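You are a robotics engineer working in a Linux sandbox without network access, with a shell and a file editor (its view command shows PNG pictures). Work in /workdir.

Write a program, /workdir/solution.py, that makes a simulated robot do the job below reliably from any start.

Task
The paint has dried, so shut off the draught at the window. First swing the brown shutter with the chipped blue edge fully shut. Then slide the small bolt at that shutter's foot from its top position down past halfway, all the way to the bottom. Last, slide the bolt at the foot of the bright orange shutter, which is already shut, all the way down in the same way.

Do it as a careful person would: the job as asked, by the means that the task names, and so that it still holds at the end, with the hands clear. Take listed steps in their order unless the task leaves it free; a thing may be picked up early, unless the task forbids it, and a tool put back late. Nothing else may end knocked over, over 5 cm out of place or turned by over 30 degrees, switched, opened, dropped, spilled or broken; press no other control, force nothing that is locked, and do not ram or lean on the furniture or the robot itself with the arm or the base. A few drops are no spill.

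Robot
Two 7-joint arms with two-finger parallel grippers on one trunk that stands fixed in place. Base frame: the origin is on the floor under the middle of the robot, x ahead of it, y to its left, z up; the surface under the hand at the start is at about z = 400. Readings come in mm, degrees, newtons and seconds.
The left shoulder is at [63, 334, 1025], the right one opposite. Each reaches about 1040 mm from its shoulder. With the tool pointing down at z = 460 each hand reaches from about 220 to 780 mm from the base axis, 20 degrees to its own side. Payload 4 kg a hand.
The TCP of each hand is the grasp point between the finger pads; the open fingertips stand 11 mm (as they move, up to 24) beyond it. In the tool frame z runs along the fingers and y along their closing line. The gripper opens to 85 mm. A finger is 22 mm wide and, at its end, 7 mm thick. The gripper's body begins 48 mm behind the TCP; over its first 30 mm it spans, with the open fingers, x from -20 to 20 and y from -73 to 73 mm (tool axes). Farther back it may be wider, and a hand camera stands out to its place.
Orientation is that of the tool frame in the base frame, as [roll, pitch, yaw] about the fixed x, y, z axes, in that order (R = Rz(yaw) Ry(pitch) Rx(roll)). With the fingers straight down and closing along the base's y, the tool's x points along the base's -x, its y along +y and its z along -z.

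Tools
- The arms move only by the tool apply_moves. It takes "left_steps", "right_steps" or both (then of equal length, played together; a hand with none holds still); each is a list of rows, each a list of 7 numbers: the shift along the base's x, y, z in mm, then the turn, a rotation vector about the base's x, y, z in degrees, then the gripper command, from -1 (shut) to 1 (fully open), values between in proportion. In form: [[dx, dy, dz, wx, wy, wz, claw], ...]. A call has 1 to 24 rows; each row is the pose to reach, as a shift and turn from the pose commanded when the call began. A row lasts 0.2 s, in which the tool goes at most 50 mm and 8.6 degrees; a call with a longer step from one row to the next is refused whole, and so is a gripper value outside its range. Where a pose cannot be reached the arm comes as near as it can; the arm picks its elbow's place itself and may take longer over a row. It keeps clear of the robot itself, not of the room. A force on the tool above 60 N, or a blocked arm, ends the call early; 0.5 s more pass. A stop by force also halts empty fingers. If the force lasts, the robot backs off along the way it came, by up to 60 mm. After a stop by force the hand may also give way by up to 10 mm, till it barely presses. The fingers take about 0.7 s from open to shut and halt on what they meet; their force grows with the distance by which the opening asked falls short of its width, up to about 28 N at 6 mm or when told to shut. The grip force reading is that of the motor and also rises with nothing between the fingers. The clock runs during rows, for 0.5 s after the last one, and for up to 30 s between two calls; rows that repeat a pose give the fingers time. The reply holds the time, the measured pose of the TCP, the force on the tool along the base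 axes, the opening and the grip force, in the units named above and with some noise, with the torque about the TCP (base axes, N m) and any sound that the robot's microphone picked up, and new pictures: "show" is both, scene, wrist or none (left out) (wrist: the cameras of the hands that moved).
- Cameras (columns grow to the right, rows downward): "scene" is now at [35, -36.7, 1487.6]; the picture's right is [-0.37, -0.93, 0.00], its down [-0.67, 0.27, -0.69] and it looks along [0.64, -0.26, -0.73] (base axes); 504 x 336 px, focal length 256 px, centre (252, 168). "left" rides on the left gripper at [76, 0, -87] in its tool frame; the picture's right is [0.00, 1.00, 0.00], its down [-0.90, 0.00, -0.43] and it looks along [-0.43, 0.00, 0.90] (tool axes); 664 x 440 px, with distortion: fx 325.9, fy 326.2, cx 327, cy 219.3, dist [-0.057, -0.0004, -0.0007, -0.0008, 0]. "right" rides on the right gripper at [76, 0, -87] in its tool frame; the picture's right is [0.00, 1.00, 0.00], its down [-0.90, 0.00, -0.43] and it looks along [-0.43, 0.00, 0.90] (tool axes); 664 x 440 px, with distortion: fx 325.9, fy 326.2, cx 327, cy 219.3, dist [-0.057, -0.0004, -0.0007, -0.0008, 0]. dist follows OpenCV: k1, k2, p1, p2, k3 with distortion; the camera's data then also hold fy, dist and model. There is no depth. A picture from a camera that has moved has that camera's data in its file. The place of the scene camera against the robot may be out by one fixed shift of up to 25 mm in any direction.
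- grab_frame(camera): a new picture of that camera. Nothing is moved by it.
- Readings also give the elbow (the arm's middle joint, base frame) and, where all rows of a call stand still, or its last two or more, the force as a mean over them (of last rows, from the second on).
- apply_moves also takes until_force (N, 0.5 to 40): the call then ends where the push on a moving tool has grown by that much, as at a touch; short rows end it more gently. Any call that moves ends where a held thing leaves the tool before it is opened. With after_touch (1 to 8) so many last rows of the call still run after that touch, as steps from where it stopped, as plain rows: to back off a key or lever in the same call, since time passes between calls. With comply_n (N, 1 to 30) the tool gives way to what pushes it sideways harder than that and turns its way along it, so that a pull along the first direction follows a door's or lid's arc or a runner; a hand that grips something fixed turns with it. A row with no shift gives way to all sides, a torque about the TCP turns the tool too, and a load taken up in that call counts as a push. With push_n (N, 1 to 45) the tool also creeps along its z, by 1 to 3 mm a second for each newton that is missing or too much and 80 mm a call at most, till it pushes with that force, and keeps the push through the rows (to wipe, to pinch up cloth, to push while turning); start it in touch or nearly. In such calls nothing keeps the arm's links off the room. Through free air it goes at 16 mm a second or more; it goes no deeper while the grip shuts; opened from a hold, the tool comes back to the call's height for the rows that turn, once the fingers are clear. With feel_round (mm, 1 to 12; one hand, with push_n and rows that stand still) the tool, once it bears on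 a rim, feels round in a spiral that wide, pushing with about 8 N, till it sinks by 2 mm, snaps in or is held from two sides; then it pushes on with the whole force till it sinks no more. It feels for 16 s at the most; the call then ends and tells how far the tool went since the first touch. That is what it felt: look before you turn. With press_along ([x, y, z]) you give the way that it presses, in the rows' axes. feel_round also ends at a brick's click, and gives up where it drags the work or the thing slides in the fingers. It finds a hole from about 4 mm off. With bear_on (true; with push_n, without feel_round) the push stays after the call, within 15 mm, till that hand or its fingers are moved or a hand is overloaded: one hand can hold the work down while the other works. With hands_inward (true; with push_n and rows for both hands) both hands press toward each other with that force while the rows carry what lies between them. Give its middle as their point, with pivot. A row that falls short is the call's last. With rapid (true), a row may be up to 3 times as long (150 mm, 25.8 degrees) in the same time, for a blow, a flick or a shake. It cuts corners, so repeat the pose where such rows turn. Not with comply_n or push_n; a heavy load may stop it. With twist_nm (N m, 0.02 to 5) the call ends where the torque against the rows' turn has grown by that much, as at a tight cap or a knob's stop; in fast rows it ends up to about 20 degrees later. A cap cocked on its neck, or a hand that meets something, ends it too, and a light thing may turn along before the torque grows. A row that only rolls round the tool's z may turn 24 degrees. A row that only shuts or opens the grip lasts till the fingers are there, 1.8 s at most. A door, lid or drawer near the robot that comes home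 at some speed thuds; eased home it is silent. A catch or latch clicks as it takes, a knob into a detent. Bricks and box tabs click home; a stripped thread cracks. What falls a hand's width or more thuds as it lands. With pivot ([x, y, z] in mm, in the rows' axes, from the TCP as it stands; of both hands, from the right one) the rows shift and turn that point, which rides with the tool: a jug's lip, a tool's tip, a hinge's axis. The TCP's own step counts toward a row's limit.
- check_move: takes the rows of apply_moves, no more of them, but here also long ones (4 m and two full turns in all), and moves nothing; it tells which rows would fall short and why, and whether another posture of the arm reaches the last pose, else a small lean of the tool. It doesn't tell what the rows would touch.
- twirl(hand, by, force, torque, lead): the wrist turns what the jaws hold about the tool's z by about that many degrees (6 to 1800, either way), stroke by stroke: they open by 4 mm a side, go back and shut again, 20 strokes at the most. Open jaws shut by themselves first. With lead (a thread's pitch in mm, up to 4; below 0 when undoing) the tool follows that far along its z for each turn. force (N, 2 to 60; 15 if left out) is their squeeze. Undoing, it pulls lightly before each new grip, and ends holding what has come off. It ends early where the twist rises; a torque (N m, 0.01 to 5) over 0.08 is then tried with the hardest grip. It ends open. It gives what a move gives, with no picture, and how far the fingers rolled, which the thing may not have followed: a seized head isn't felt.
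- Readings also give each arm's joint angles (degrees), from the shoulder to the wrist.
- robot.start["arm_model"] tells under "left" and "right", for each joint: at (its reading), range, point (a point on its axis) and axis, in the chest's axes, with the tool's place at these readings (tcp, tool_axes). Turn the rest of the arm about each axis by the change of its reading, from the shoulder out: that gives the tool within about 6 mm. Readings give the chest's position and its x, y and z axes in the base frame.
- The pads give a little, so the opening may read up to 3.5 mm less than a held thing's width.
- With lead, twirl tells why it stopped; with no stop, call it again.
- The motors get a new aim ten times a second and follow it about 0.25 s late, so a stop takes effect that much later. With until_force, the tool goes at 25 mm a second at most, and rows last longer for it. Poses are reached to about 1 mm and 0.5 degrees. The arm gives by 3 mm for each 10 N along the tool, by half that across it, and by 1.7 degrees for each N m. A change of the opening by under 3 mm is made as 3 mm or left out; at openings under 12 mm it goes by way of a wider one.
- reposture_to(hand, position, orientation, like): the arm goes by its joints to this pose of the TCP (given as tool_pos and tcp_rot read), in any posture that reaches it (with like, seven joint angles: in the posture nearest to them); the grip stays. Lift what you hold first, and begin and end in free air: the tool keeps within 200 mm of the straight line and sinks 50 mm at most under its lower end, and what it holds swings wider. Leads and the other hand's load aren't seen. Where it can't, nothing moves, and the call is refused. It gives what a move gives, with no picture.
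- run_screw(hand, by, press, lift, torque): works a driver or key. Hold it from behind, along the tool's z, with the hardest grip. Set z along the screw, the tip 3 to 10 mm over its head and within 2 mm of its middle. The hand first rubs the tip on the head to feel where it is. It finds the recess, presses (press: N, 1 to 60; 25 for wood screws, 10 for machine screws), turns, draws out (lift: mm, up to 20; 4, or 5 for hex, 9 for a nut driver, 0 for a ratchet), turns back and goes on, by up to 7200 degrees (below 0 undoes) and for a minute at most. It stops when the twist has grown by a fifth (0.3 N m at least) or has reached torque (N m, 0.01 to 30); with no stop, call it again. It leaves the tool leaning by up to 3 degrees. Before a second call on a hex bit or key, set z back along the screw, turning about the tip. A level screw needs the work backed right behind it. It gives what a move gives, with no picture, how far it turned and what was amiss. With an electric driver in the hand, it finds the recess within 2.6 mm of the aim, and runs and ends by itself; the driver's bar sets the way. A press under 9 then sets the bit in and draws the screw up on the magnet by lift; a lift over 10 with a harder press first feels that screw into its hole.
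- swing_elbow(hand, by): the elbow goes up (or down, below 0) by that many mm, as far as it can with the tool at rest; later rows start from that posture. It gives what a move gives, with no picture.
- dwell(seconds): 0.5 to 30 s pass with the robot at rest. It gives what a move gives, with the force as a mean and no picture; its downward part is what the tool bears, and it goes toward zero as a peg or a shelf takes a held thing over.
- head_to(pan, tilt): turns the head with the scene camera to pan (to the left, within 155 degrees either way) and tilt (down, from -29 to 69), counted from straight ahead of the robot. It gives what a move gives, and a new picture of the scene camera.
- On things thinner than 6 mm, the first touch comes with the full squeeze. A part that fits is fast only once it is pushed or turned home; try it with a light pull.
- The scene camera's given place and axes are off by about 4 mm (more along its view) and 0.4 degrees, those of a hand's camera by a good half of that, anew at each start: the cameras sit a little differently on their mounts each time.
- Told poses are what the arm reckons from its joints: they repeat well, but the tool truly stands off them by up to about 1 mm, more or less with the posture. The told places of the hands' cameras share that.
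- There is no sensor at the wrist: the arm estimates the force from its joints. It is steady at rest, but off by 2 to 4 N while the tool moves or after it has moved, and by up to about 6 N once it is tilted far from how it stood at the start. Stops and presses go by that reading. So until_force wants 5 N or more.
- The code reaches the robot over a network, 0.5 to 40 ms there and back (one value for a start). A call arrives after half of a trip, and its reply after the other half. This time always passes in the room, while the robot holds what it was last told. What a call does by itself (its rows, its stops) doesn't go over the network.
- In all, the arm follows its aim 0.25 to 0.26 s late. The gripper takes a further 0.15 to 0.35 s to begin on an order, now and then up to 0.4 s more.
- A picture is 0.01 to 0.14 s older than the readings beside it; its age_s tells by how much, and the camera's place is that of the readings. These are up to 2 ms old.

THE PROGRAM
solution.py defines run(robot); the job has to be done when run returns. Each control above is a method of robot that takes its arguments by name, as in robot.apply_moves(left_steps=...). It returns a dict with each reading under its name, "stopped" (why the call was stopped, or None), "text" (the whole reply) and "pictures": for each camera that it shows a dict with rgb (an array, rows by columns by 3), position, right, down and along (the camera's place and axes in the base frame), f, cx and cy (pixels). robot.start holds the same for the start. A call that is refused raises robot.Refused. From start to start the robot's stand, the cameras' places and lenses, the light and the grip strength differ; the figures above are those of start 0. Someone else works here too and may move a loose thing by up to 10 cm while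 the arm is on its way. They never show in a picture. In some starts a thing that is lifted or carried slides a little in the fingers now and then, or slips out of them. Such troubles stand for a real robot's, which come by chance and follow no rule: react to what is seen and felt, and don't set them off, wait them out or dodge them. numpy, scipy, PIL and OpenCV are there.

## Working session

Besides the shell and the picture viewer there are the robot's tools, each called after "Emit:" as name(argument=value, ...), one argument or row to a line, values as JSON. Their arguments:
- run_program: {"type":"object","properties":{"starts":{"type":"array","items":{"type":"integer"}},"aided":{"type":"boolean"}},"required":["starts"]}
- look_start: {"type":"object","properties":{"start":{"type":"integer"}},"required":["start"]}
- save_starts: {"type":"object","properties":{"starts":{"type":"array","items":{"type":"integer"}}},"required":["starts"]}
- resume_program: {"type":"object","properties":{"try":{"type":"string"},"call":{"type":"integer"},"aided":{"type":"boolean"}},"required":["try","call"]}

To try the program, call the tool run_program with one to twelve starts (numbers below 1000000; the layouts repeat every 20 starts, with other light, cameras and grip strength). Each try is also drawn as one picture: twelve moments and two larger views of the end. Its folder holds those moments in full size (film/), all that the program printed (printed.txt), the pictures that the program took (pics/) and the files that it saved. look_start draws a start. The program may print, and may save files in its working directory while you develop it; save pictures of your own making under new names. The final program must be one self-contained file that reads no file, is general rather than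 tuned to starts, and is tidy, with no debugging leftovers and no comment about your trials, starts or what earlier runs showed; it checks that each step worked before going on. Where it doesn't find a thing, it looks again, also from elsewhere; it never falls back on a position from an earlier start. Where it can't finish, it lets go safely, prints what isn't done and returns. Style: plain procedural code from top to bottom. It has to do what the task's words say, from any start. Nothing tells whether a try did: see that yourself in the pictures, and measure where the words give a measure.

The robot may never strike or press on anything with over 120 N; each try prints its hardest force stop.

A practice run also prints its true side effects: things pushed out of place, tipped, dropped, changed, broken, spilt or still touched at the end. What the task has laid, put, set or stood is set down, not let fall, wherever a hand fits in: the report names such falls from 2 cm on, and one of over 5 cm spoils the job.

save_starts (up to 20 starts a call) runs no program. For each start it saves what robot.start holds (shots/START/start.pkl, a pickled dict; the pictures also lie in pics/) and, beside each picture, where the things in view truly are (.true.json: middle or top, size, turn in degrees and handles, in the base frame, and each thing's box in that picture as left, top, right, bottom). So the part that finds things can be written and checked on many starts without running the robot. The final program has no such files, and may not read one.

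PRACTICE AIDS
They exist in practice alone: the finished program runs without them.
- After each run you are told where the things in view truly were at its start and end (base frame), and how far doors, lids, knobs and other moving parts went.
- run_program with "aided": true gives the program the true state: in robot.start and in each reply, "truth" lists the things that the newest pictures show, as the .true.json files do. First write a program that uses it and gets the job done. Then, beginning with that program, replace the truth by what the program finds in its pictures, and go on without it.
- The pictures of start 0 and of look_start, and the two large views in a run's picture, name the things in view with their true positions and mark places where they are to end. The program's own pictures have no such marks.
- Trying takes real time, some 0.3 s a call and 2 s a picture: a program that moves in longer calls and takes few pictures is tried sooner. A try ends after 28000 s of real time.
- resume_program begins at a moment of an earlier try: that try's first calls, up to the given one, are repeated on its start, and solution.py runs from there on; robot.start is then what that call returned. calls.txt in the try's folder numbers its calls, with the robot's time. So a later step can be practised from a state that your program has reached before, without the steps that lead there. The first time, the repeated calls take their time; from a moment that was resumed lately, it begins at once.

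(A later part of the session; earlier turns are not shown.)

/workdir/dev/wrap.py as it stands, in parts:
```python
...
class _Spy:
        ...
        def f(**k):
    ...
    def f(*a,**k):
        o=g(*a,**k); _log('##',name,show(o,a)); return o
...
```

View /workdir/runs/011_start9/film.png

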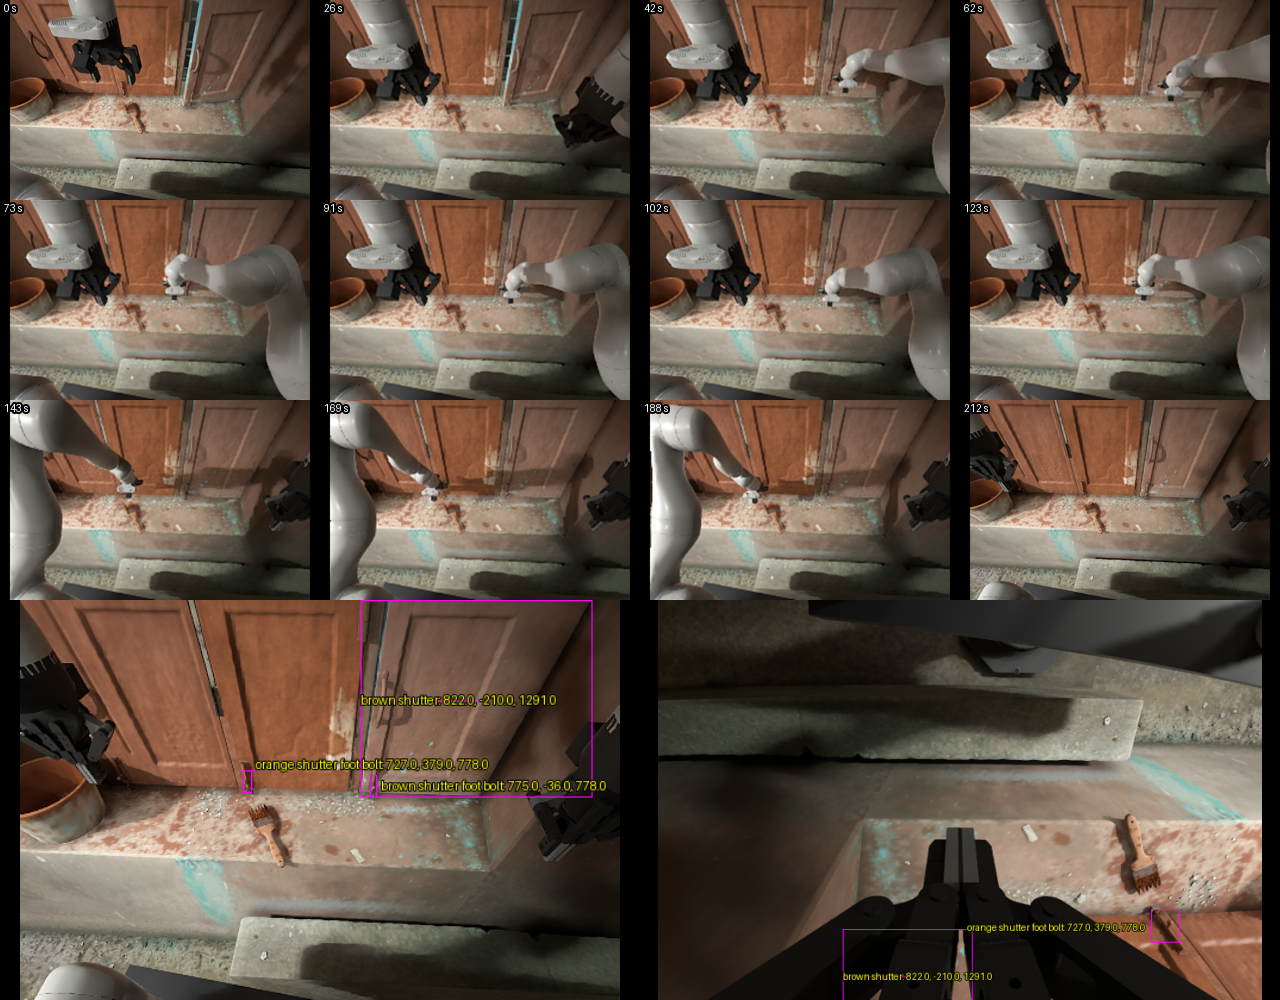

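```bash
cd /workdir && cut -c1-330 runs/011_start9/log.txt | head -90
```

```text
apply right t 1.6 [261.8, -485.0, 1200.0] F [0.0, 0.6, -0.3] J [-2.5, -9.3, 27.7, 85.6, 4.4, 102.5, -149.1] E [-4.9, -333.1, 1439.9] {}  []
apply left t 3.8 [325.5, 188.6, 1167.7] F [-0.8, 0.1, 1.0] J [31.3, -20.3, -19.5, 110.4, 26.6, 68.6, 117.6] E [-63.0, 411.9, 1419.0] {}  []
apply left t 5.2 [331.1, 139.9, 1166.4] F [-0.9, 0.5, 0.0] J [30.5, -13.2, -27.6, 105.8, 29.4, 70.8, 108.8] E [-22.1, 386.0, 1434.0] {}  []
apply left t 6.8 [324.9, 189.7, 1227.5] F [-1.8, -0.5, -0.2] J [31.5, -19.5, -18.3, 99.0, 25.3, 78.2, 123.2] E [-59.1, 408.9, 1421.0] {}  []
## orange_span [ 30. 310.]
## blue_edge [ -77.  -100.5  338.5]
## survey {'yaw': 6.469996981830897, 'axes': array([[ 1. ,  0.1,  0. ],
       [-0.1,  1. ,  0. ],
       [ 0. ,  0. ,  1. ]]), 'origin': array([779.8,  88.4, 717. ]), 'edge': array([ -77. , -100.5,  338.5]), 'hingeward': np.float64(-1.0), 'brown_bolt': np.float64(-120.4552093207775), 'orange_bolt': np.float64(290.0)}
apply left t 9.6 [282.5, 213.0, 1200.1] F [-0.4, 1.1, 0.7] J [30.9, -8.0, 2.7, 85.5, 0.4, 102.1, 145.2] E [12.9, 364.9, 1440.9] {}  []
apply right t 10.8 [262.2, -485.2, 1200.0] F [0.6, 1.5, -0.4] J [-2.5, -9.2, 27.7, 85.6, 4.4, 102.5, -149.1] E [-5.0, -333.0, 1441.1] {}  []
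repos right t 25.8 [219.0, -138.2, 1199.9] F [-0.4, -0.7, -0.6] J [53.0, -7.9, 2.6, 85.5, 0.1, 102.6, 135.9] E [30.2, -379.2, 1441.8] {'like': [51.469996981830896, -10, 0, 85, 0, 105, 135]}  []
check_move every row is in reach
apply right t 29.8 [601.5, -128.6, 886.6] F [1.1, 0.0, -0.5] J [40.3, 31.2, 19.5, 112.1, 20.2, 5.0, 140.4] E [231.0, -192.0, 1384.1] {}  []
apply right t 34.7 [709.8, -116.0, 886.7] F [-1.2, -1.0, -0.5] J [26.0, 40.4, 6.5, 90.6, 17.4, 15.9, 148.7] E [308.1, -215.0, 1344.7] {'until_force': 9}  []
apply right t 37.3 [749.1, -112.2, 887.0] F [-1.8, 0.1, -0.4] J [22.7, 44.4, 3.2, 81.8, 17.4, 20.5, 150.8] E [333.9, -221.0, 1324.9] {'until_force': 9}  []
apply right t 42.2 [781.4, -108.3, 887.0] F [-2.2, -0.7, -1.5] J [20.5, 48.1, 0.8, 73.7, 17.2, 24.8, 152.6] E [354.9, -224.9, 1305.9] {'until_force': 9}  []
apply right t 43.7 [782.0, -107.8, 887.4] F [-1.8, -0.4, -0.6] J [20.3, 48.3, 0.3, 73.0, 17.3, 25.7, 152.9] E [356.1, -225.9, 1305.0] {'until_force': 9} stopped in row 5 (right hand): the force on the tool changed by as much as was asked; the  []
apply right t 45.0 [722.5, -115.1, 885.5] F [0.7, -0.1, -1.2] J [24.9, 41.8, 5.0, 87.7, 20.0, 17.6, 147.0] E [317.0, -216.0, 1337.9] {}  []
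apply right t 48.8 [710.5, -45.7, 891.5] F [0.6, 0.7, -1.9] J [33.3, 43.3, 7.6, 83.2, 20.4, 22.3, 140.3] E [305.0, -176.1, 1330.0] {'until_force': 15.0}  []
apply right t 51.6 [705.5, -1.0, 891.6] F [0.1, 0.1, -0.6] J [38.6, 45.6, 10.0, 78.1, 17.6, 26.5, 139.2] E [299.0, -145.9, 1318.0] {'until_force': 15.0}  []
apply right t 54.4 [700.6, 44.1, 892.0] F [0.3, -1.2, -1.1] J [43.3, 48.3, 11.5, 72.8, 18.3, 30.3, 135.2] E [292.9, -118.1, 1303.9] {'until_force': 15.0}  []
## face_depth -7.6059837775221695
## face_depth -8.400142937868479
apply right t 56.9 [660.8, -46.3, 911.7] F [0.9, -0.4, -0.8] J [38.4, 37.0, 10.8, 92.1, 21.7, 20.4, 137.0] E [263.0, -177.2, 1360.1] {}  []
apply right t 62.0 [720.3, -130.6, 891.7] F [0.1, 0.3, -0.3] J [21.8, 40.5, 2.7, 88.7, 19.9, 18.0, 148.9] E [315.9, -233.8, 1345.0] {'until_force': 15.0}  []
apply right t 64.9 [715.2, -85.1, 891.1] F [0.3, -0.9, 0.3] J [28.6, 41.8, 5.9, 86.4, 20.7, 19.6, 143.5] E [309.1, -200.1, 1338.1] {'until_force': 15.0}  []
apply right t 67.6 [709.8, -40.5, 891.5] F [-0.3, -1.8, 0.2] J [34.7, 43.6, 9.1, 82.7, 18.8, 22.5, 141.0] E [302.0, -169.0, 1328.7] {'until_force': 15.0}  []
apply right t 70.4 [705.2, 3.8, 891.7] F [-0.2, -1.7, -0.2] J [38.5, 45.8, 9.2, 77.6, 19.0, 26.8, 138.3] E [300.1, -146.0, 1316.7] {'until_force': 15.0}  []
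apply right t 73.2 [699.2, 48.6, 891.3] F [0.4, -0.2, -0.8] J [43.4, 48.6, 10.9, 72.2, 19.7, 31.0, 133.7] E [293.9, -115.9, 1301.9] {'until_force': 15.0}  []
## face_depth -7.009303840599706
## ball_cues 0.300 0.517
## ball_cues 0.307 0.528
## knob_in (array([ -36.5, -121.5,   96.5]), array([757.2, -36.4, 813.5]))
apply right t 79.4 [710.7, -41.6, 851.1] F [0.1, -0.3, -1.3] J [35.4, 47.1, 10.3, 84.4, 20.5, 17.5, 137.9] E [315.0, -156.1, 1310.0] {'until_force': 15.0}  []
apply right t 82.7 [740.2, -38.8, 851.5] F [-0.3, 0.3, -1.0] J [31.3, 49.9, 6.2, 77.2, 20.4, 21.8, 141.2] E [338.1, -166.9, 1294.8] {'until_force': 7}  []
apply right t 83.8 [740.2, -38.7, 851.6] F [-0.3, 0.3, -1.0] J [31.4, 49.9, 6.2, 77.2, 20.4, 21.8, 141.2] E [338.1, -166.9, 1294.8] {}  []
apply right t 85.0 [740.3, -38.4, 848.1] F [-0.2, 0.1, -0.7] J [31.4, 50.2, 6.4, 77.3, 20.5, 21.5, 141.0] E [339.1, -165.8, 1293.1] {}  []
apply right t 86.1 [740.2, -38.5, 846.1] F [0.1, 0.0, -0.9] J [31.5, 50.4, 6.4, 77.3, 20.5, 21.2, 140.9] E [340.1, -165.1, 1292.1] {}  []
apply right t 87.3 [740.2, -38.5, 842.8] F [0.0, -0.1, -0.8] J [31.5, 50.7, 6.6, 77.4, 20.6, 20.9, 140.7] E [340.9, -164.1, 1291.1] {}  []
apply right t 88.4 [740.4, -38.5, 839.6] F [0.0, 0.1, -0.9] J [31.6, 51.0, 6.7, 77.5, 20.7, 20.5, 140.5] E [341.9, -163.0, 1288.9] {}  []
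apply right t 89.5 [740.3, -38.2, 837.9] F [-0.4, 0.1, 1.5] J [31.7, 51.1, 6.9, 77.6, 20.8, 20.1, 140.3] E [342.0, -161.9, 1287.9] {}  []
apply right t 90.7 [740.2, -38.2, 837.6] F [-1.8, -1.0, 4.7] J [31.9, 51.2, 7.1, 77.8, 20.9, 19.8, 140.0] E [342.0, -161.1, 1287.9] {}  []
apply right t 91.8 [740.3, -38.2, 837.4] F [-3.6, -1.9, 8.2] J [32.0, 51.2, 7.3, 78.0, 21.0, 19.4, 139.8] E [341.0, -160.1, 1288.1] {}  []
apply right t 93.0 [740.1, -38.2, 836.0] F [-4.4, -2.3, 10.1] J [32.2, 51.3, 7.6, 78.2, 21.0, 19.0, 139.5] E [341.1, -159.8, 1287.1] {}  []
apply right t 94.1 [740.2, -38.1, 833.0] F [-3.9, -2.2, 10.5] J [32.3, 51.5, 7.7, 78.3, 21.1, 18.7, 139.3] E [342.1, -158.0, 1286.0] {}  []
apply right t 95.3 [740.0, -38.1, 829.9] F [-3.6, -1.9, 10.6] J [32.3, 51.8, 7.9, 78.4, 21.1, 18.3, 139.1] E [342.9, -156.9, 1283.9] {}  []
apply right t 96.4 [740.1, -38.2, 826.8] F [-3.6, -1.9, 10.1] J [32.4, 52.1, 8.0, 78.5, 21.2, 18.0, 138.9] E [344.0, -156.2, 1281.9] {}  []
apply right t 97.5 [740.4, -38.1, 823.7] F [-4.0, -2.2, 10.7] J [32.5, 52.4, 8.1, 78.6, 21.3, 17.6, 138.7] E [344.2, -155.0, 1281.2] {}  []
apply right t 98.7 [740.2, -38.0, 820.8] F [-3.4, -2.0, 10.7] J [32.6, 52.7, 8.3, 78.6, 21.3, 17.3, 138.5] E [345.0, -153.8, 1279.0] {}  []
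apply right t 99.8 [740.1, -38.2, 818.3] F [-3.5, -2.4, 11.0] J [32.7, 52.9, 8.4, 78.7, 21.4, 17.0, 138.3] E [346.0, -153.0, 1277.8] {}  []
apply right t 101.0 [740.3, -38.1, 815.0] F [-3.6, -2.6, 11.0] J [32.7, 53.2, 8.6, 78.7, 21.4, 16.6, 138.1] E [347.2, -152.1, 1275.9] {}  []
apply right t 102.1 [740.3, -38.3, 812.4] F [-4.3, -3.0, 11.7] J [32.8, 53.5, 8.7, 78.8, 21.5, 16.3, 137.9] E [348.0, -151.0, 1275.0] {}  []
apply right t 103.2 [740.3, -38.3, 812.3] F [-6.4, -3.9, 15.2] J [33.0, 53.5, 9.0, 79.0, 21.5, 16.0, 137.7] E [347.1, -149.9, 1274.2] {}  []
apply right t 104.4 [740.3, -38.3, 812.3] F [-8.6, -4.9, 18.9] J [33.1, 53.5, 9.2, 79.2, 21.6, 15.7, 137.5] E [347.2, -149.1, 1274.1] {}  []
apply right t 105.5 [740.2, -38.3, 812.2] F [-10.5, -5.7, 22.4] J [33.3, 53.5, 9.4, 79.3, 21.6, 15.4, 137.3] E [346.0, -149.1, 1274.2] {}  []
apply right t 106.7 [740.2, -38.3, 812.1] F [-12.5, -6.5, 26.0] J [33.4, 53.5, 9.7, 79.5, 21.7, 15.1, 137.1] E [345.9, -148.0, 1274.0] {}  []
apply right t 108.2 [740.4, -38.4, 816.4] F [0.4, -0.7, -1.0] J [32.7, 53.1, 8.8, 78.2, 19.0, 17.5, 140.7] E [346.9, -152.0, 1277.0] {}  []
apply right t 109.5 [704.9, -42.5, 836.2] F [0.4, -0.7, -1.6] J [36.5, 48.1, 12.0, 86.3, 19.9, 14.6, 137.3] E [315.1, -148.1, 1305.0] {}  []
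## press_knob True
apply right t 114.7 [720.4, -131.0, 891.9] F [0.1, 0.5, -1.7] J [21.3, 40.5, 1.8, 88.7, 22.3, 18.1, 147.2] E [317.0, -236.0, 1344.9] {'until_force': 15.0}  []
apply right t 117.5 [715.3, -86.3, 891.9] F [0.7, -1.4, -1.4] J [28.8, 41.9, 6.3, 86.0, 19.7, 20.3, 144.4] E [309.1, -199.0, 1338.0] {'until_force': 15.0}  []
apply right t 120.3 [710.2, -41.8, 891.2] F [1.1, -0.9, -0.9] J [33.8, 43.5, 7.8, 82.9, 20.2, 22.4, 140.2] E [303.8, -173.1, 1329.0] {'until_force': 15.0}  []
apply right t 123.1 [704.9, 3.1, 891.4] F [-0.2, -1.0, -0.4] J [38.4, 45.7, 8.9, 78.2, 20.6, 26.2, 136.4] E [299.9, -146.9, 1318.2] {'until_force': 15.0}  []
apply right t 125.9 [700.8, 47.3, 891.5] F [-0.9, -1.1, -0.5] J [42.1, 48.4, 9.3, 72.5, 20.8, 30.4, 133.4] E [296.9, -123.0, 1303.9] {'until_force': 15.0}  []
## face_depth -7.906658502434837
## ball_cues 0.232 0.413
## ball_cues 0.260 0.469
## knob_in (array([ -37.4, -121.5,   72. ]), array([756.3, -36.5, 789. ]))
apply left t 128.4 [282.5, 212.9, 1200.0] F [-1.0, 1.0, 0.6] J [30.8, -7.7, 2.9, 85.3, 0.2, 102.4, 145.5] E [14.8, 363.0, 1441.9] {}  []
apply right t 132.7 [277.7, -205.6, 1199.7] F [-0.2, 0.1, -0.6] J [30.8, -7.7, 0.9, 85.3, 0.3, 102.5, 157.0] E [14.3, -362.8, 1442.0] {}  []
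repos left t 133.9 [258.7, 177.7, 1200.0] F [0.6, 1.0, 0.2] J [38.2, -7.8, 0.9, 85.3, 0.0, 102.4, 136.1] E [17.8, 370.1, 1441.9] {'like': [38.530003018169104, -10, 0, 85, 0, 105, 135]}  []
check_move every row is in reach
apply left t 137.9 [613.6, 362.0, 911.9] F [-0.7, 0.9, -0.7] J [0.1, 24.7, 2.4, 115.5, 22.8, 5.2, 153.4] E [236.3, 335.1, 1407.0] {}  []
apply left t 143.1 [674.2, 277.9, 891.0] F [-1.4, 1.3, -0.2] J [16.2, 33.4, 10.2, 104.5, 21.5, 9.3, 143.9] E [284.9, 270.1, 1376.1] {'until_force': 15.0}  []
apply left t 145.8 [669.1, 322.4, 891.6] F [-1.0, -0.2, 0.6] J [6.9, 32.2, 5.0, 106.3, 23.4, 7.6, 147.6] E [283.9, 307.9, 1380.0] {'until_force': 15.0}  []
apply left t 148.7 [663.8, 367.0, 892.3] F [-0.4, 0.1, 0.6] J [-3.9, 31.8, -2.0, 106.7, 25.3, 7.6, 152.0] E [281.0, 351.1, 1382.9] {'until_force': 15.0}  []
apply left t 151.5 [658.6, 411.4, 891.1] F [-1.4, -1.1, -0.7] J [-14.0, 32.2, -7.9, 107.3, 27.3, 6.3, 155.9] E [274.8, 389.0, 1381.1] {'until_force': 15.0}  []
apply left t 154.3 [653.7, 457.0, 891.7] F [-0.6, -0.6, -0.9] J [-26.5, 33.5, -17.2, 106.3, 35.1, 7.8, 155.0] E [263.9, 438.0, 1376.9] {'until_force': 15.0}  []
## face_depth -8.54167036527705
## ball_cues 0.378 0.500
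## ball_cues 0.386 0.541
## knob_in (array([-38., 296.,  93.]), array([708.6, 378.3, 810. ]))
apply left t 160.3 [661.7, 372.9, 847.7] F [-1.3, 2.0, -0.9] J [0.1, 36.6, 4.8, 109.7, 32.2, -1.5, 143.9] E [311.2, 335.0, 1362.1] {'until_force': 15.0}  []
apply left t 163.7 [691.9, 376.4, 847.6] F [-2.1, 0.0, -0.6] J [-3.2, 39.1, 0.5, 103.6, 33.3, 2.6, 144.1] E [325.0, 350.1, 1351.0] {'until_force': 7}  []
apply left t 164.8 [691.9, 376.3, 847.6] F [-2.1, -0.2, -0.6] J [-3.2, 39.1, 0.5, 103.6, 33.3, 2.6, 144.1] E [325.0, 350.1, 1351.0] {}  []
apply left t 165.9 [691.9, 376.6, 844.1] F [-2.5, -0.4, -0.7] J [-2.9, 39.5, 0.9, 103.7, 33.3, 2.1, 144.0] E [326.9, 349.1, 1349.0] {}  []
apply left t 167.1 [691.9, 376.5, 841.5] F [-2.0, -0.6, -0.5] J [-2.5, 39.8, 1.4, 103.8, 33.3, 1.6, 143.8] E [329.1, 347.1, 1348.0] {}  []
apply left t 168.2 [691.1, 376.5, 838.3] F [-1.8, 0.0, -0.8] J [-2.2, 40.1, 2.0, 104.1, 33.3, 1.0, 143.7] E [331.2, 346.1, 1347.0] {}  []
apply left t 169.3 [691.1, 376.4, 835.6] F [-2.8, 0.1, 0.1] J [-1.8, 40.4, 2.5, 104.2, 33.3, 0.4, 143.5] E [333.2, 344.0, 1345.0] {}  []
```

```bash
cd /workdir && cat > dev/summ.py <<'EOF'
import sys,glob,re
for d in sorted(sum((glob.glob('runs/%s_*'%a) for a in sys.argv[1:]),[])):
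    try: L=open(d+'/log.txt').read().split('\n')
    except Exception as e: print(d,e); continue
    g=lambda k:[l[len('## '+k)+1:] for l in L if l.startswith('## '+k)]
    F=[eval(re.search(r'F (\[.*?\])',l).group(1)) for l in L if ' F [' in l]
    free=[max(map(abs,eval(re.search(r'F (\[.*?\])',l).group(1)))) for l in L if ' F [' in l and 'until_force\': 15' in l]
    print(d,'span',g('orange_span'),'edge',g('blue_edge'),'\n   cues',[c.split()[0] for c in g('ball_cues')[::2]],'press',g('press_knob'),'knobs',[re.sub(r'array|\s+',' ',k.split('),')[0]) for k in g('knob_in')],
      '\n   faces',[f[:5] for f in g('face_depth')[:2]],'maxF',max(max(map(abs,f)) for f in F),'free',max(free or [0]),'stops',[re.search(r"until_force': ([\d.]+)",l).group(1) if 'until_force' in l else 'HARD' for l in L if 'stopped in' in l],'repos',sum(l.startswith('repos') for l in L),'refused',sum('REFUSED' in l for l in L),'short',sum('fall short' in l for l in L),'notes',set(x for l in L for x in re.findall(r"\['(.*?)'\]$",l)))
EOF
python dev/summ.py 011
```

```text
runs/011_start0 span ['[-50. 240.]'] edge ['[ -76.6 -167.1  322.3]'] 
   cues ['0.267', '0.235', '0.390', '0.281'] press ['True', 'True'] knobs ['( ([ -30.5, -188.6, 91.5]', '( ([ -31.5, -189.1, 67. ]', '( ([-31.6, 227.5, 92. ]', '( ([-30.7, 227.5, 66.5]'] 
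   faces ['-1.12', '-1.32'] maxF 30.3 free 3.5 stops ['9'] repos 2 refused 0 short 0 notes set()
runs/011_start17 span ['[-30. 270.]'] edge ['[ -85.4 -147.3  374.1]'] 
   cues ['0.234', '0.244', '0.372', '0.313'] press ['True', 'True'] knobs ['( ([ -35.3, -169.8, 94.5]', '( ([ -34.9, -169.8, 69.5]', '( ([-33.7, 248.5, 94.5]', '( ([-33.4, 248.5, 69.5]'] 
   faces ['-5.34', '-6.31'] maxF 33.3 free 2.2 stops ['9'] repos 2 refused 0 short 0 notes set()
runs/011_start9 span ['[ 30. 310.]'] edge ['[ -77.  -100.5  338.5]'] 
   cues ['0.300', '0.232', '0.378', '0.326'] press ['True', 'True'] knobs ['( ([ -36.5, -121.5, 96.5]', '( ([ -37.4, -121.5, 72. ]', '( ([-38., 296., 93.]', '( ([-38.6, 296.5, 68.5]'] 
   faces ['-7.60', '-8.40'] maxF 27.6 free 2.0 stops ['9'] repos 2 refused 0 short 0 notes set()
```

Emit:
run_program(
  starts=[1,2,3,4,5,6,7,8,10],
)

```text
start 1: the program ran to its end; ended at 212 s after 123 calls; force stops 0; side effects: none; picture: runs/012_start1/film.png
truly, at the start (base frame, mm): brown shutter middle [716.0, -385.0, 1291.0], turned to 14.3 degrees (shut 0.0, open 72.0); brown shutter foot bolt middle [663.0, -213.0, 803.0], slid to 0.0 (shut 25.0, open 0.0); orange shutter foot bolt middle [795.0, 211.0, 803.0], slid to 0.0 (shut 25.0, open 0.0)
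truly, at the end (base frame, mm): brown shutter middle [760.0, -385.0, 1291.0], turned to -0.0 degrees (shut 0.0, open 72.0); brown shutter foot bolt middle [752.0, -205.0, 778.0], slid to 25.0 (shut 25.0, open 0.0); orange shutter foot bolt middle [795.0, 211.0, 778.0], slid to 25.0 (shut 25.0, open 0.0)
truly, parts that move: brown shutter turns from 0 (shut) to 72 (open) degrees: 14.3 at the start, -0 to 14.3 on the way, -0 at the end; brown shutter foot bolt slides from 25 (shut) to 0 (open) mm: 0 at the start, 0 to 25 on the way, 25 at the end; orange shutter foot bolt slides from 25 (shut) to 0 (open) mm: 0 at the start, 0 to 25 on the way, 25 at the end; bristles turns from 0 (shut) to 28 (open) degrees: 0.2 at the start, 0.2 to 0.2 on the way, 0.2 at the end
Done: shut the brown shutter
Done: slide its bolt down
Done: slide the orange shutter's bolt down

start 2: the program ran to its end; ended at 198 s after 121 calls; force stops 0; side effects: none; picture: runs/012_start2/film.png
truly, at the start (base frame, mm): brown shutter middle [772.0, -274.0, 1291.0], turned to 14.3 degrees (shut 0.0, open 72.0); brown shutter foot bolt middle [691.0, -114.0, 803.0], slid to 0.0 (shut 25.0, open 0.0); orange shutter foot bolt middle [752.0, 327.0, 803.0], slid to 0.0 (shut 25.0, open 0.0); orange shutter middle [789.0, 171.0, 1292.0], turned to 0.0 degrees (shut 0.0, open 100.0)
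truly, at the end (base frame, mm): brown shutter middle [815.0, -266.0, 1291.0], turned to -0.0 degrees (shut 0.0, open 72.0); brown shutter foot bolt middle [777.0, -91.0, 778.0], slid to 25.0 (shut 25.0, open 0.0); orange shutter foot bolt middle [752.0, 327.0, 778.0], slid to 25.0 (shut 25.0, open 0.0)
truly, parts that move: brown shutter turns from 0 (shut) to 72 (open) degrees: 14.3 at the start, -0 to 14.3 on the way, -0 at the end; brown shutter foot bolt slides from 25 (shut) to 0 (open) mm: 0 at the start, 0 to 25 on the way, 25 at the end; orange shutter foot bolt slides from 25 (shut) to 0 (open) mm: 0 at the start, 0 to 25 on the way, 25 at the end; orange shutter turns from 0 (shut) to 100 (open) degrees: 0 at the start, 0 to 0 on the way, 0 at the end; bristles turns from 0 (shut) to 28 (open) degrees: 0.2 at the start, 0.2 to 0.2 on the way, 0.2 at the end
Done: shut the brown shutter
Done: slide its bolt down
Done: slide the orange shutter's bolt down

start 3: the program ran to its end; ended at 214 s after 122 calls; force stops 0; side effects: none; picture: runs/012_start3/film.png
truly, at the start (base frame, mm): brown shutter middle [829.0, -241.0, 1291.0], turned to 14.3 degrees (shut 0.0, open 72.0); brown shutter foot bolt middle [740.0, -85.0, 803.0], slid to 0.0 (shut 25.0, open 0.0); orange shutter foot bolt middle [774.0, 358.0, 803.0], slid to 0.0 (shut 25.0, open 0.0)
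truly, at the end (base frame, mm): brown shutter middle [872.0, -230.0, 1291.0], turned to -0.0 degrees (shut 0.0, open 72.0); orange shutter foot bolt middle [774.0, 358.0, 778.0], slid to 25.0 (shut 25.0, open 0.0)
truly, parts that move: brown shutter turns from 0 (shut) to 72 (open) degrees: 14.3 at the start, -0 to 14.3 on the way, -0 at the end; brown shutter foot bolt slides from 25 (shut) to 0 (open) mm: 0 at the start, 0 to 25 on the way, 25 at the end; orange shutter foot bolt slides from 25 (shut) to 0 (open) mm: 0 at the start, 0 to 25 on the way, 25 at the end; bristles turns from 0 (shut) to 28 (open) degrees: 0.2 at the start, 0.2 to 0.2 on the way, 0.2 at the end
Done: shut the brown shutter
Done: slide its bolt down
Done: slide the orange shutter's bolt down

start 4: the program ran to its end; ended at 220 s after 125 calls; force stops 0; side effects: none; picture: runs/012_start4/film.png
truly, at the start (base frame, mm): brown shutter middle [769.0, -462.0, 1291.0], turned to 14.3 degrees (shut 0.0, open 72.0); brown shutter foot bolt middle [719.0, -290.0, 803.0], slid to 0.0 (shut 25.0, open 0.0); orange shutter foot bolt middle [857.0, 133.0, 803.0], slid to 0.0 (shut 25.0, open 0.0)
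truly, at the end (base frame, mm): brown shutter middle [814.0, -462.0, 1291.0], turned to -0.0 degrees (shut 0.0, open 72.0); orange shutter foot bolt middle [857.0, 133.0, 778.0], slid to 25.0 (shut 25.0, open 0.0)
truly, parts that move: brown shutter turns from 0 (shut) to 72 (open) degrees: 14.3 at the start, -0 to 14.3 on the way, -0 at the end; brown shutter foot bolt slides from 25 (shut) to 0 (open) mm: 0 at the start, 0 to 25 on the way, 25 at the end; orange shutter foot bolt slides from 25 (shut) to 0 (open) mm: 0 at the start, 0 to 25 on the way, 25 at the end; bristles turns from 0 (shut) to 28 (open) degrees: 0.2 at the start, 0.2 to 0.2 on the way, 0.2 at the end
Done: shut the brown shutter
Done: slide its bolt down
Done: slide the orange shutter's bolt down

start 5: the program ran to its end; ended at 194 s after 119 calls; force stops 0; side effects: none; picture: runs/012_start5/film.png
truly, at the start (base frame, mm): brown shutter middle [801.0, -209.0, 1291.0], turned to 14.3 degrees (shut 0.0, open 72.0); brown shutter foot bolt middle [712.0, -53.0, 803.0], slid to 0.0 (shut 25.0, open 0.0); orange shutter foot bolt middle [749.0, 390.0, 803.0], slid to 0.0 (shut 25.0, open 0.0)
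truly, at the end (base frame, mm): brown shutter middle [844.0, -199.0, 1291.0], turned to -0.0 degrees (shut 0.0, open 72.0); orange shutter foot bolt middle [749.0, 390.0, 778.0], slid to 25.0 (shut 25.0, open 0.0)
truly, parts that move: brown shutter turns from 0 (shut) to 72 (open) degrees: 14.3 at the start, -0 to 14.3 on the way, -0 at the end; brown shutter foot bolt slides from 25 (shut) to 0 (open) mm: 0 at the start, 0 to 25 on the way, 25 at the end; orange shutter foot bolt slides from 25 (shut) to 0 (open) mm: 0 at the start, 0 to 25 on the way, 25 at the end; bristles turns from 0 (shut) to 28 (open) degrees: 0.2 at the start, 0.2 to 0.2 on the way, 0.2 at the end
Done: shut the brown shutter
Done: slide its bolt down
Done: slide the orange shutter's bolt down

start 6: the program ran to its end; ended at 200 s after 121 calls; force stops 0; side effects: none; picture: runs/012_start6/film.png
truly, at the start (base frame, mm): brown shutter middle [731.0, -421.0, 1291.0], turned to 14.3 degrees (shut 0.0, open 72.0); brown shutter foot bolt middle [679.0, -249.0, 803.0], slid to 0.0 (shut 25.0, open 0.0); orange shutter foot bolt middle [814.0, 175.0, 803.0], slid to 0.0 (shut 25.0, open 0.0)
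truly, at the end (base frame, mm): brown shutter middle [776.0, -420.0, 1291.0], turned to -0.0 degrees (shut 0.0, open 72.0); orange shutter foot bolt middle [814.0, 175.0, 778.0], slid to 25.0 (shut 25.0, open 0.0)
truly, parts that move: brown shutter turns from 0 (shut) to 72 (open) degrees: 14.3 at the start, -0 to 14.3 on the way, -0 at the end; brown shutter foot bolt slides from 25 (shut) to 0 (open) mm: 0 at the start, 0 to 25 on the way, 25 at the end; orange shutter foot bolt slides from 25 (shut) to 0 (open) mm: 0 at the start, 0 to 25 on the way, 25 at the end; bristles turns from 0 (shut) to 28 (open) degrees: 0.2 at the start, 0.2 to 0.2 on the way, 0.2 at the end
Done: shut the brown shutter
Done: slide its bolt down
Done: slide the orange shutter's bolt down

start 7: the program ran to its end; ended at 200 s after 122 calls; force stops 0; side effects: none; picture: runs/012_start7/film.png
truly, at the start (base frame, mm): brown shutter middle [735.0, -430.0, 1291.0], turned to 14.3 degrees (shut 0.0, open 72.0); brown shutter foot bolt middle [685.0, -257.0, 803.0], slid to 0.0 (shut 25.0, open 0.0); orange shutter foot bolt middle [824.0, 165.0, 803.0], slid to 0.0 (shut 25.0, open 0.0)
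truly, at the end (base frame, mm): brown shutter middle [779.0, -430.0, 1291.0], turned to -0.0 degrees (shut 0.0, open 72.0); orange shutter foot bolt middle [824.0, 165.0, 778.0], slid to 25.0 (shut 25.0, open 0.0)
truly, parts that move: brown shutter turns from 0 (shut) to 72 (open) degrees: 14.3 at the start, -0 to 14.3 on the way, -0 at the end; brown shutter foot bolt slides from 25 (shut) to 0 (open) mm: 0 at the start, 0 to 25 on the way, 25 at the end; orange shutter foot bolt slides from 25 (shut) to 0 (open) mm: 0 at the start, 0 to 25 on the way, 25 at the end; bristles turns from 0 (shut) to 28 (open) degrees: 0.2 at the start, 0.2 to 0.2 on the way, 0.2 at the end
Done: shut the brown shutter
Done: slide its bolt down
Done: slide the orange shutter's bolt down

start 8: the program ran to its end; ended at 201 s after 124 calls; force stops 0; side effects: none; picture: runs/012_start8/film.png
truly, at the start (base frame, mm): brown shutter middle [839.0, -323.0, 1291.0], turned to 14.3 degrees (shut 0.0, open 72.0); brown shutter foot bolt middle [759.0, -162.0, 803.0], slid to 0.0 (shut 25.0, open 0.0); orange shutter foot bolt middle [820.0, 278.0, 803.0], slid to 0.0 (shut 25.0, open 0.0)
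truly, at the end (base frame, mm): brown shutter middle [883.0, -315.0, 1291.0], turned to -0.0 degrees (shut 0.0, open 72.0); orange shutter foot bolt middle [820.0, 278.0, 778.0], slid to 25.0 (shut 25.0, open 0.0)
truly, parts that move: brown shutter turns from 0 (shut) to 72 (open) degrees: 14.3 at the start, -0 to 14.3 on the way, -0 at the end; brown shutter foot bolt slides from 25 (shut) to 0 (open) mm: 0 at the start, 0 to 25 on the way, 25 at the end; orange shutter foot bolt slides from 25 (shut) to 0 (open) mm: 0 at the start, 0 to 25 on the way, 25 at the end; bristles turns from 0 (shut) to 28 (open) degrees: 0.2 at the start, 0.2 to 0.2 on the way, 0.2 at the end
Done: shut the brown shutter
Done: slide its bolt down
Done: slide the orange shutter's bolt down

start 10: the program ran to its end; ended at 206 s after 119 calls; force stops 0; side effects: none; picture: runs/012_start10/film.png
truly, at the start (base frame, mm): brown shutter middle [779.0, -309.0, 1291.0], turned to 14.3 degrees (shut 0.0, open 72.0); brown shutter foot bolt middle [706.0, -145.0, 803.0], slid to 0.0 (shut 25.0, open 0.0); orange shutter foot bolt middle [784.0, 292.0, 803.0], slid to 0.0 (shut 25.0, open 0.0)
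truly, at the end (base frame, mm): brown shutter middle [823.0, -303.0, 1291.0], turned to 0.0 degrees (shut 0.0, open 72.0); brown shutter foot bolt middle [792.0, -126.0, 778.0], slid to 25.0 (shut 25.0, open 0.0); orange shutter foot bolt middle [784.0, 292.0, 778.0], slid to 25.0 (shut 25.0, open 0.0)
truly, parts that move: brown shutter turns from 0 (shut) to 72 (open) degrees: 14.3 at the start, -0 to 14.3 on the way, 0 at the end; brown shutter foot bolt slides from 25 (shut) to 0 (open) mm: 0 at the start, 0 to 25 on the way, 25 at the end; orange shutter foot bolt slides from 25 (shut) to 0 (open) mm: 0 at the start, 0 to 25 on the way, 25 at the end; bristles turns from 0 (shut) to 28 (open) degrees: 0.2 at the start, 0.2 to 0.2 on the way, 0.2 at the end
Done: shut the brown shutter
Done: slide its bolt down
Done: slide the orange shutter's bolt down
```

```bash
cd /workdir && python dev/summ.py 012
```

```text
runs/012_start1 span ['[ 20. 310.]'] edge ['[ -75.5 -103.4  316.3]'] 
   cues ['0.248', '0.225', '0.379', '0.318'] press ['True', 'True'] knobs ['( ([ -34.8, -124.4, 93.5]', '( ([ -35.5, -124.9, 69. ]', '( ([-34.7, 295. , 92. ]', '( ([-35.8, 295. , 67.5]'] 
   faces ['-6.42', '-6.45'] maxF 29.5 free 3.0 stops ['9'] repos 2 refused 0 short 0 notes set()
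runs/012_start10 span ['[  0. 280.]'] edge ['[ -74.9 -124.8  312.2]'] 
   cues ['0.272', '0.231', '0.370', '0.303'] press ['True', 'True'] knobs ['( ([ -36.3, -150.3, 92. ]', '( ([ -37.2, -150.3, 67.5]', '( ([-29., 270., 91.]', '( ([-29.5, 270. , 67. ]'] 
   faces ['-8.06', '-6.33'] maxF 31.6 free 2.5 stops ['9'] repos 2 refused 0 short 0 notes set()
runs/012_start2 span ['[ 10. 300.]'] edge ['[ -76.3 -111.9  323.6]'] 
   cues ['0.294', '0.255', '0.375', '0.332'] press ['True', 'True'] knobs ['( ([ -33.5, -134.9, 92. ]', '( ([ -32. , -134.4, 65.5]', '( ([-33.2, 285. , 92.5]', '( ([-33.4, 285. , 68. ]'] 
   faces ['-5.16', '-5.13'] maxF 29.2 free 2.8 stops ['9'] repos 2 refused 0 short 0 notes set()
runs/012_start3 span ['[-10. 280.]'] edge ['[ -77.7 -135.7  315.7]'] 
   cues ['0.230', '0.227', '0.354', '0.307'] press ['True', 'True'] knobs ['( ([ -33.7, -155.2, 93. ]', '( ([ -35.2, -155.2, 69. ]', '( ([-37. , 262. , 93.5]', '( ([-36.2, 262.5, 68. ]'] 
   faces ['-4.44', '-5.11'] maxF 29.0 free 2.2 stops ['9'] repos 2 refused 0 short 0 notes set()
runs/012_start4 span ['[-40. 240.]'] edge ['[ -74.8 -167.   303. ]'] 
   cues ['0.233', '0.231', '0.369', '0.287'] press ['True', 'True'] knobs ['( ([ -39., -185., 91.]', '( ([ -41.3, -185.5, 67.5]', '( ([-33.3, 229.5, 92.5]', '( ([-32.8, 229.5, 67.5]'] 
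   faces ['-12.6', '-11.5'] maxF 33.3 free 2.8 stops ['9'] repos 2 refused 0 short 0 notes set()
runs/012_start5 span ['[ 40. 320.]'] edge ['[-74.  -90.  318.4]'] 
   cues ['0.279', '0.259', '0.370', '0.298'] press ['True', 'True'] knobs ['( ([ -27.6, -115. , 87. ]', '( ([ -27.2, -115. , 61.5]', '( ([-30.9, 306.5, 91.5]', '( ([-31.4, 306.5, 67. ]'] 
   faces ['-1.97', '-0.17'] maxF 26.7 free 2.8 stops ['9'] repos 2 refused 0 short 0 notes set()
runs/012_start6 span ['[-10. 280.]'] edge ['[ -80.6 -133.4  331.9]'] 
   cues ['0.260', '0.242', '0.345', '0.325'] press ['True', 'True'] knobs ['( ([ -35.4, -154.9, 92.5]', '( ([ -35.3, -154.9, 67.5]', '( ([-34. , 262.5, 91. ]', '( ([-33. , 262.5, 65.5]'] 
   faces ['-5.55', '-6.15'] maxF 30.4 free 2.6 stops ['9'] repos 2 refused 0 short 0 notes set()
runs/012_start7 span ['[  0. 280.]'] edge ['[ -72.8 -129.3  320.6]'] 
   cues ['0.269', '0.237', '0.364', '0.314'] press ['True', 'True'] knobs ['( ([ -42.2, -151.3, 95. ]', '( ([ -43.2, -151.8, 70.5]', '( ([-36.5, 268. , 92.5]', '( ([-36.9, 268. , 68. ]'] 
   faces ['-12.8', '-13.8'] maxF 27.4 free 4.3 stops ['9'] repos 2 refused 0 short 0 notes set()
runs/012_start8 span ['[-80. 240.]'] edge ['[ -77.2 -170.5  289.6]'] 
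   cues ['0.263', '0.241', '0.382', '0.304'] press ['True', 'True'] knobs ['( ([ -33.6, -188.5, 95. ]', '( ([ -35.6, -189. , 71. ]', '( ([-35.4, 226.5, 94. ]', '( ([-35.4, 226.5, 69.5]'] 
   faces ['-6.66', '-7.27'] maxF 31.3 free 2.0 stops ['9'] repos 2 refused 0 short 0 notes set()
```

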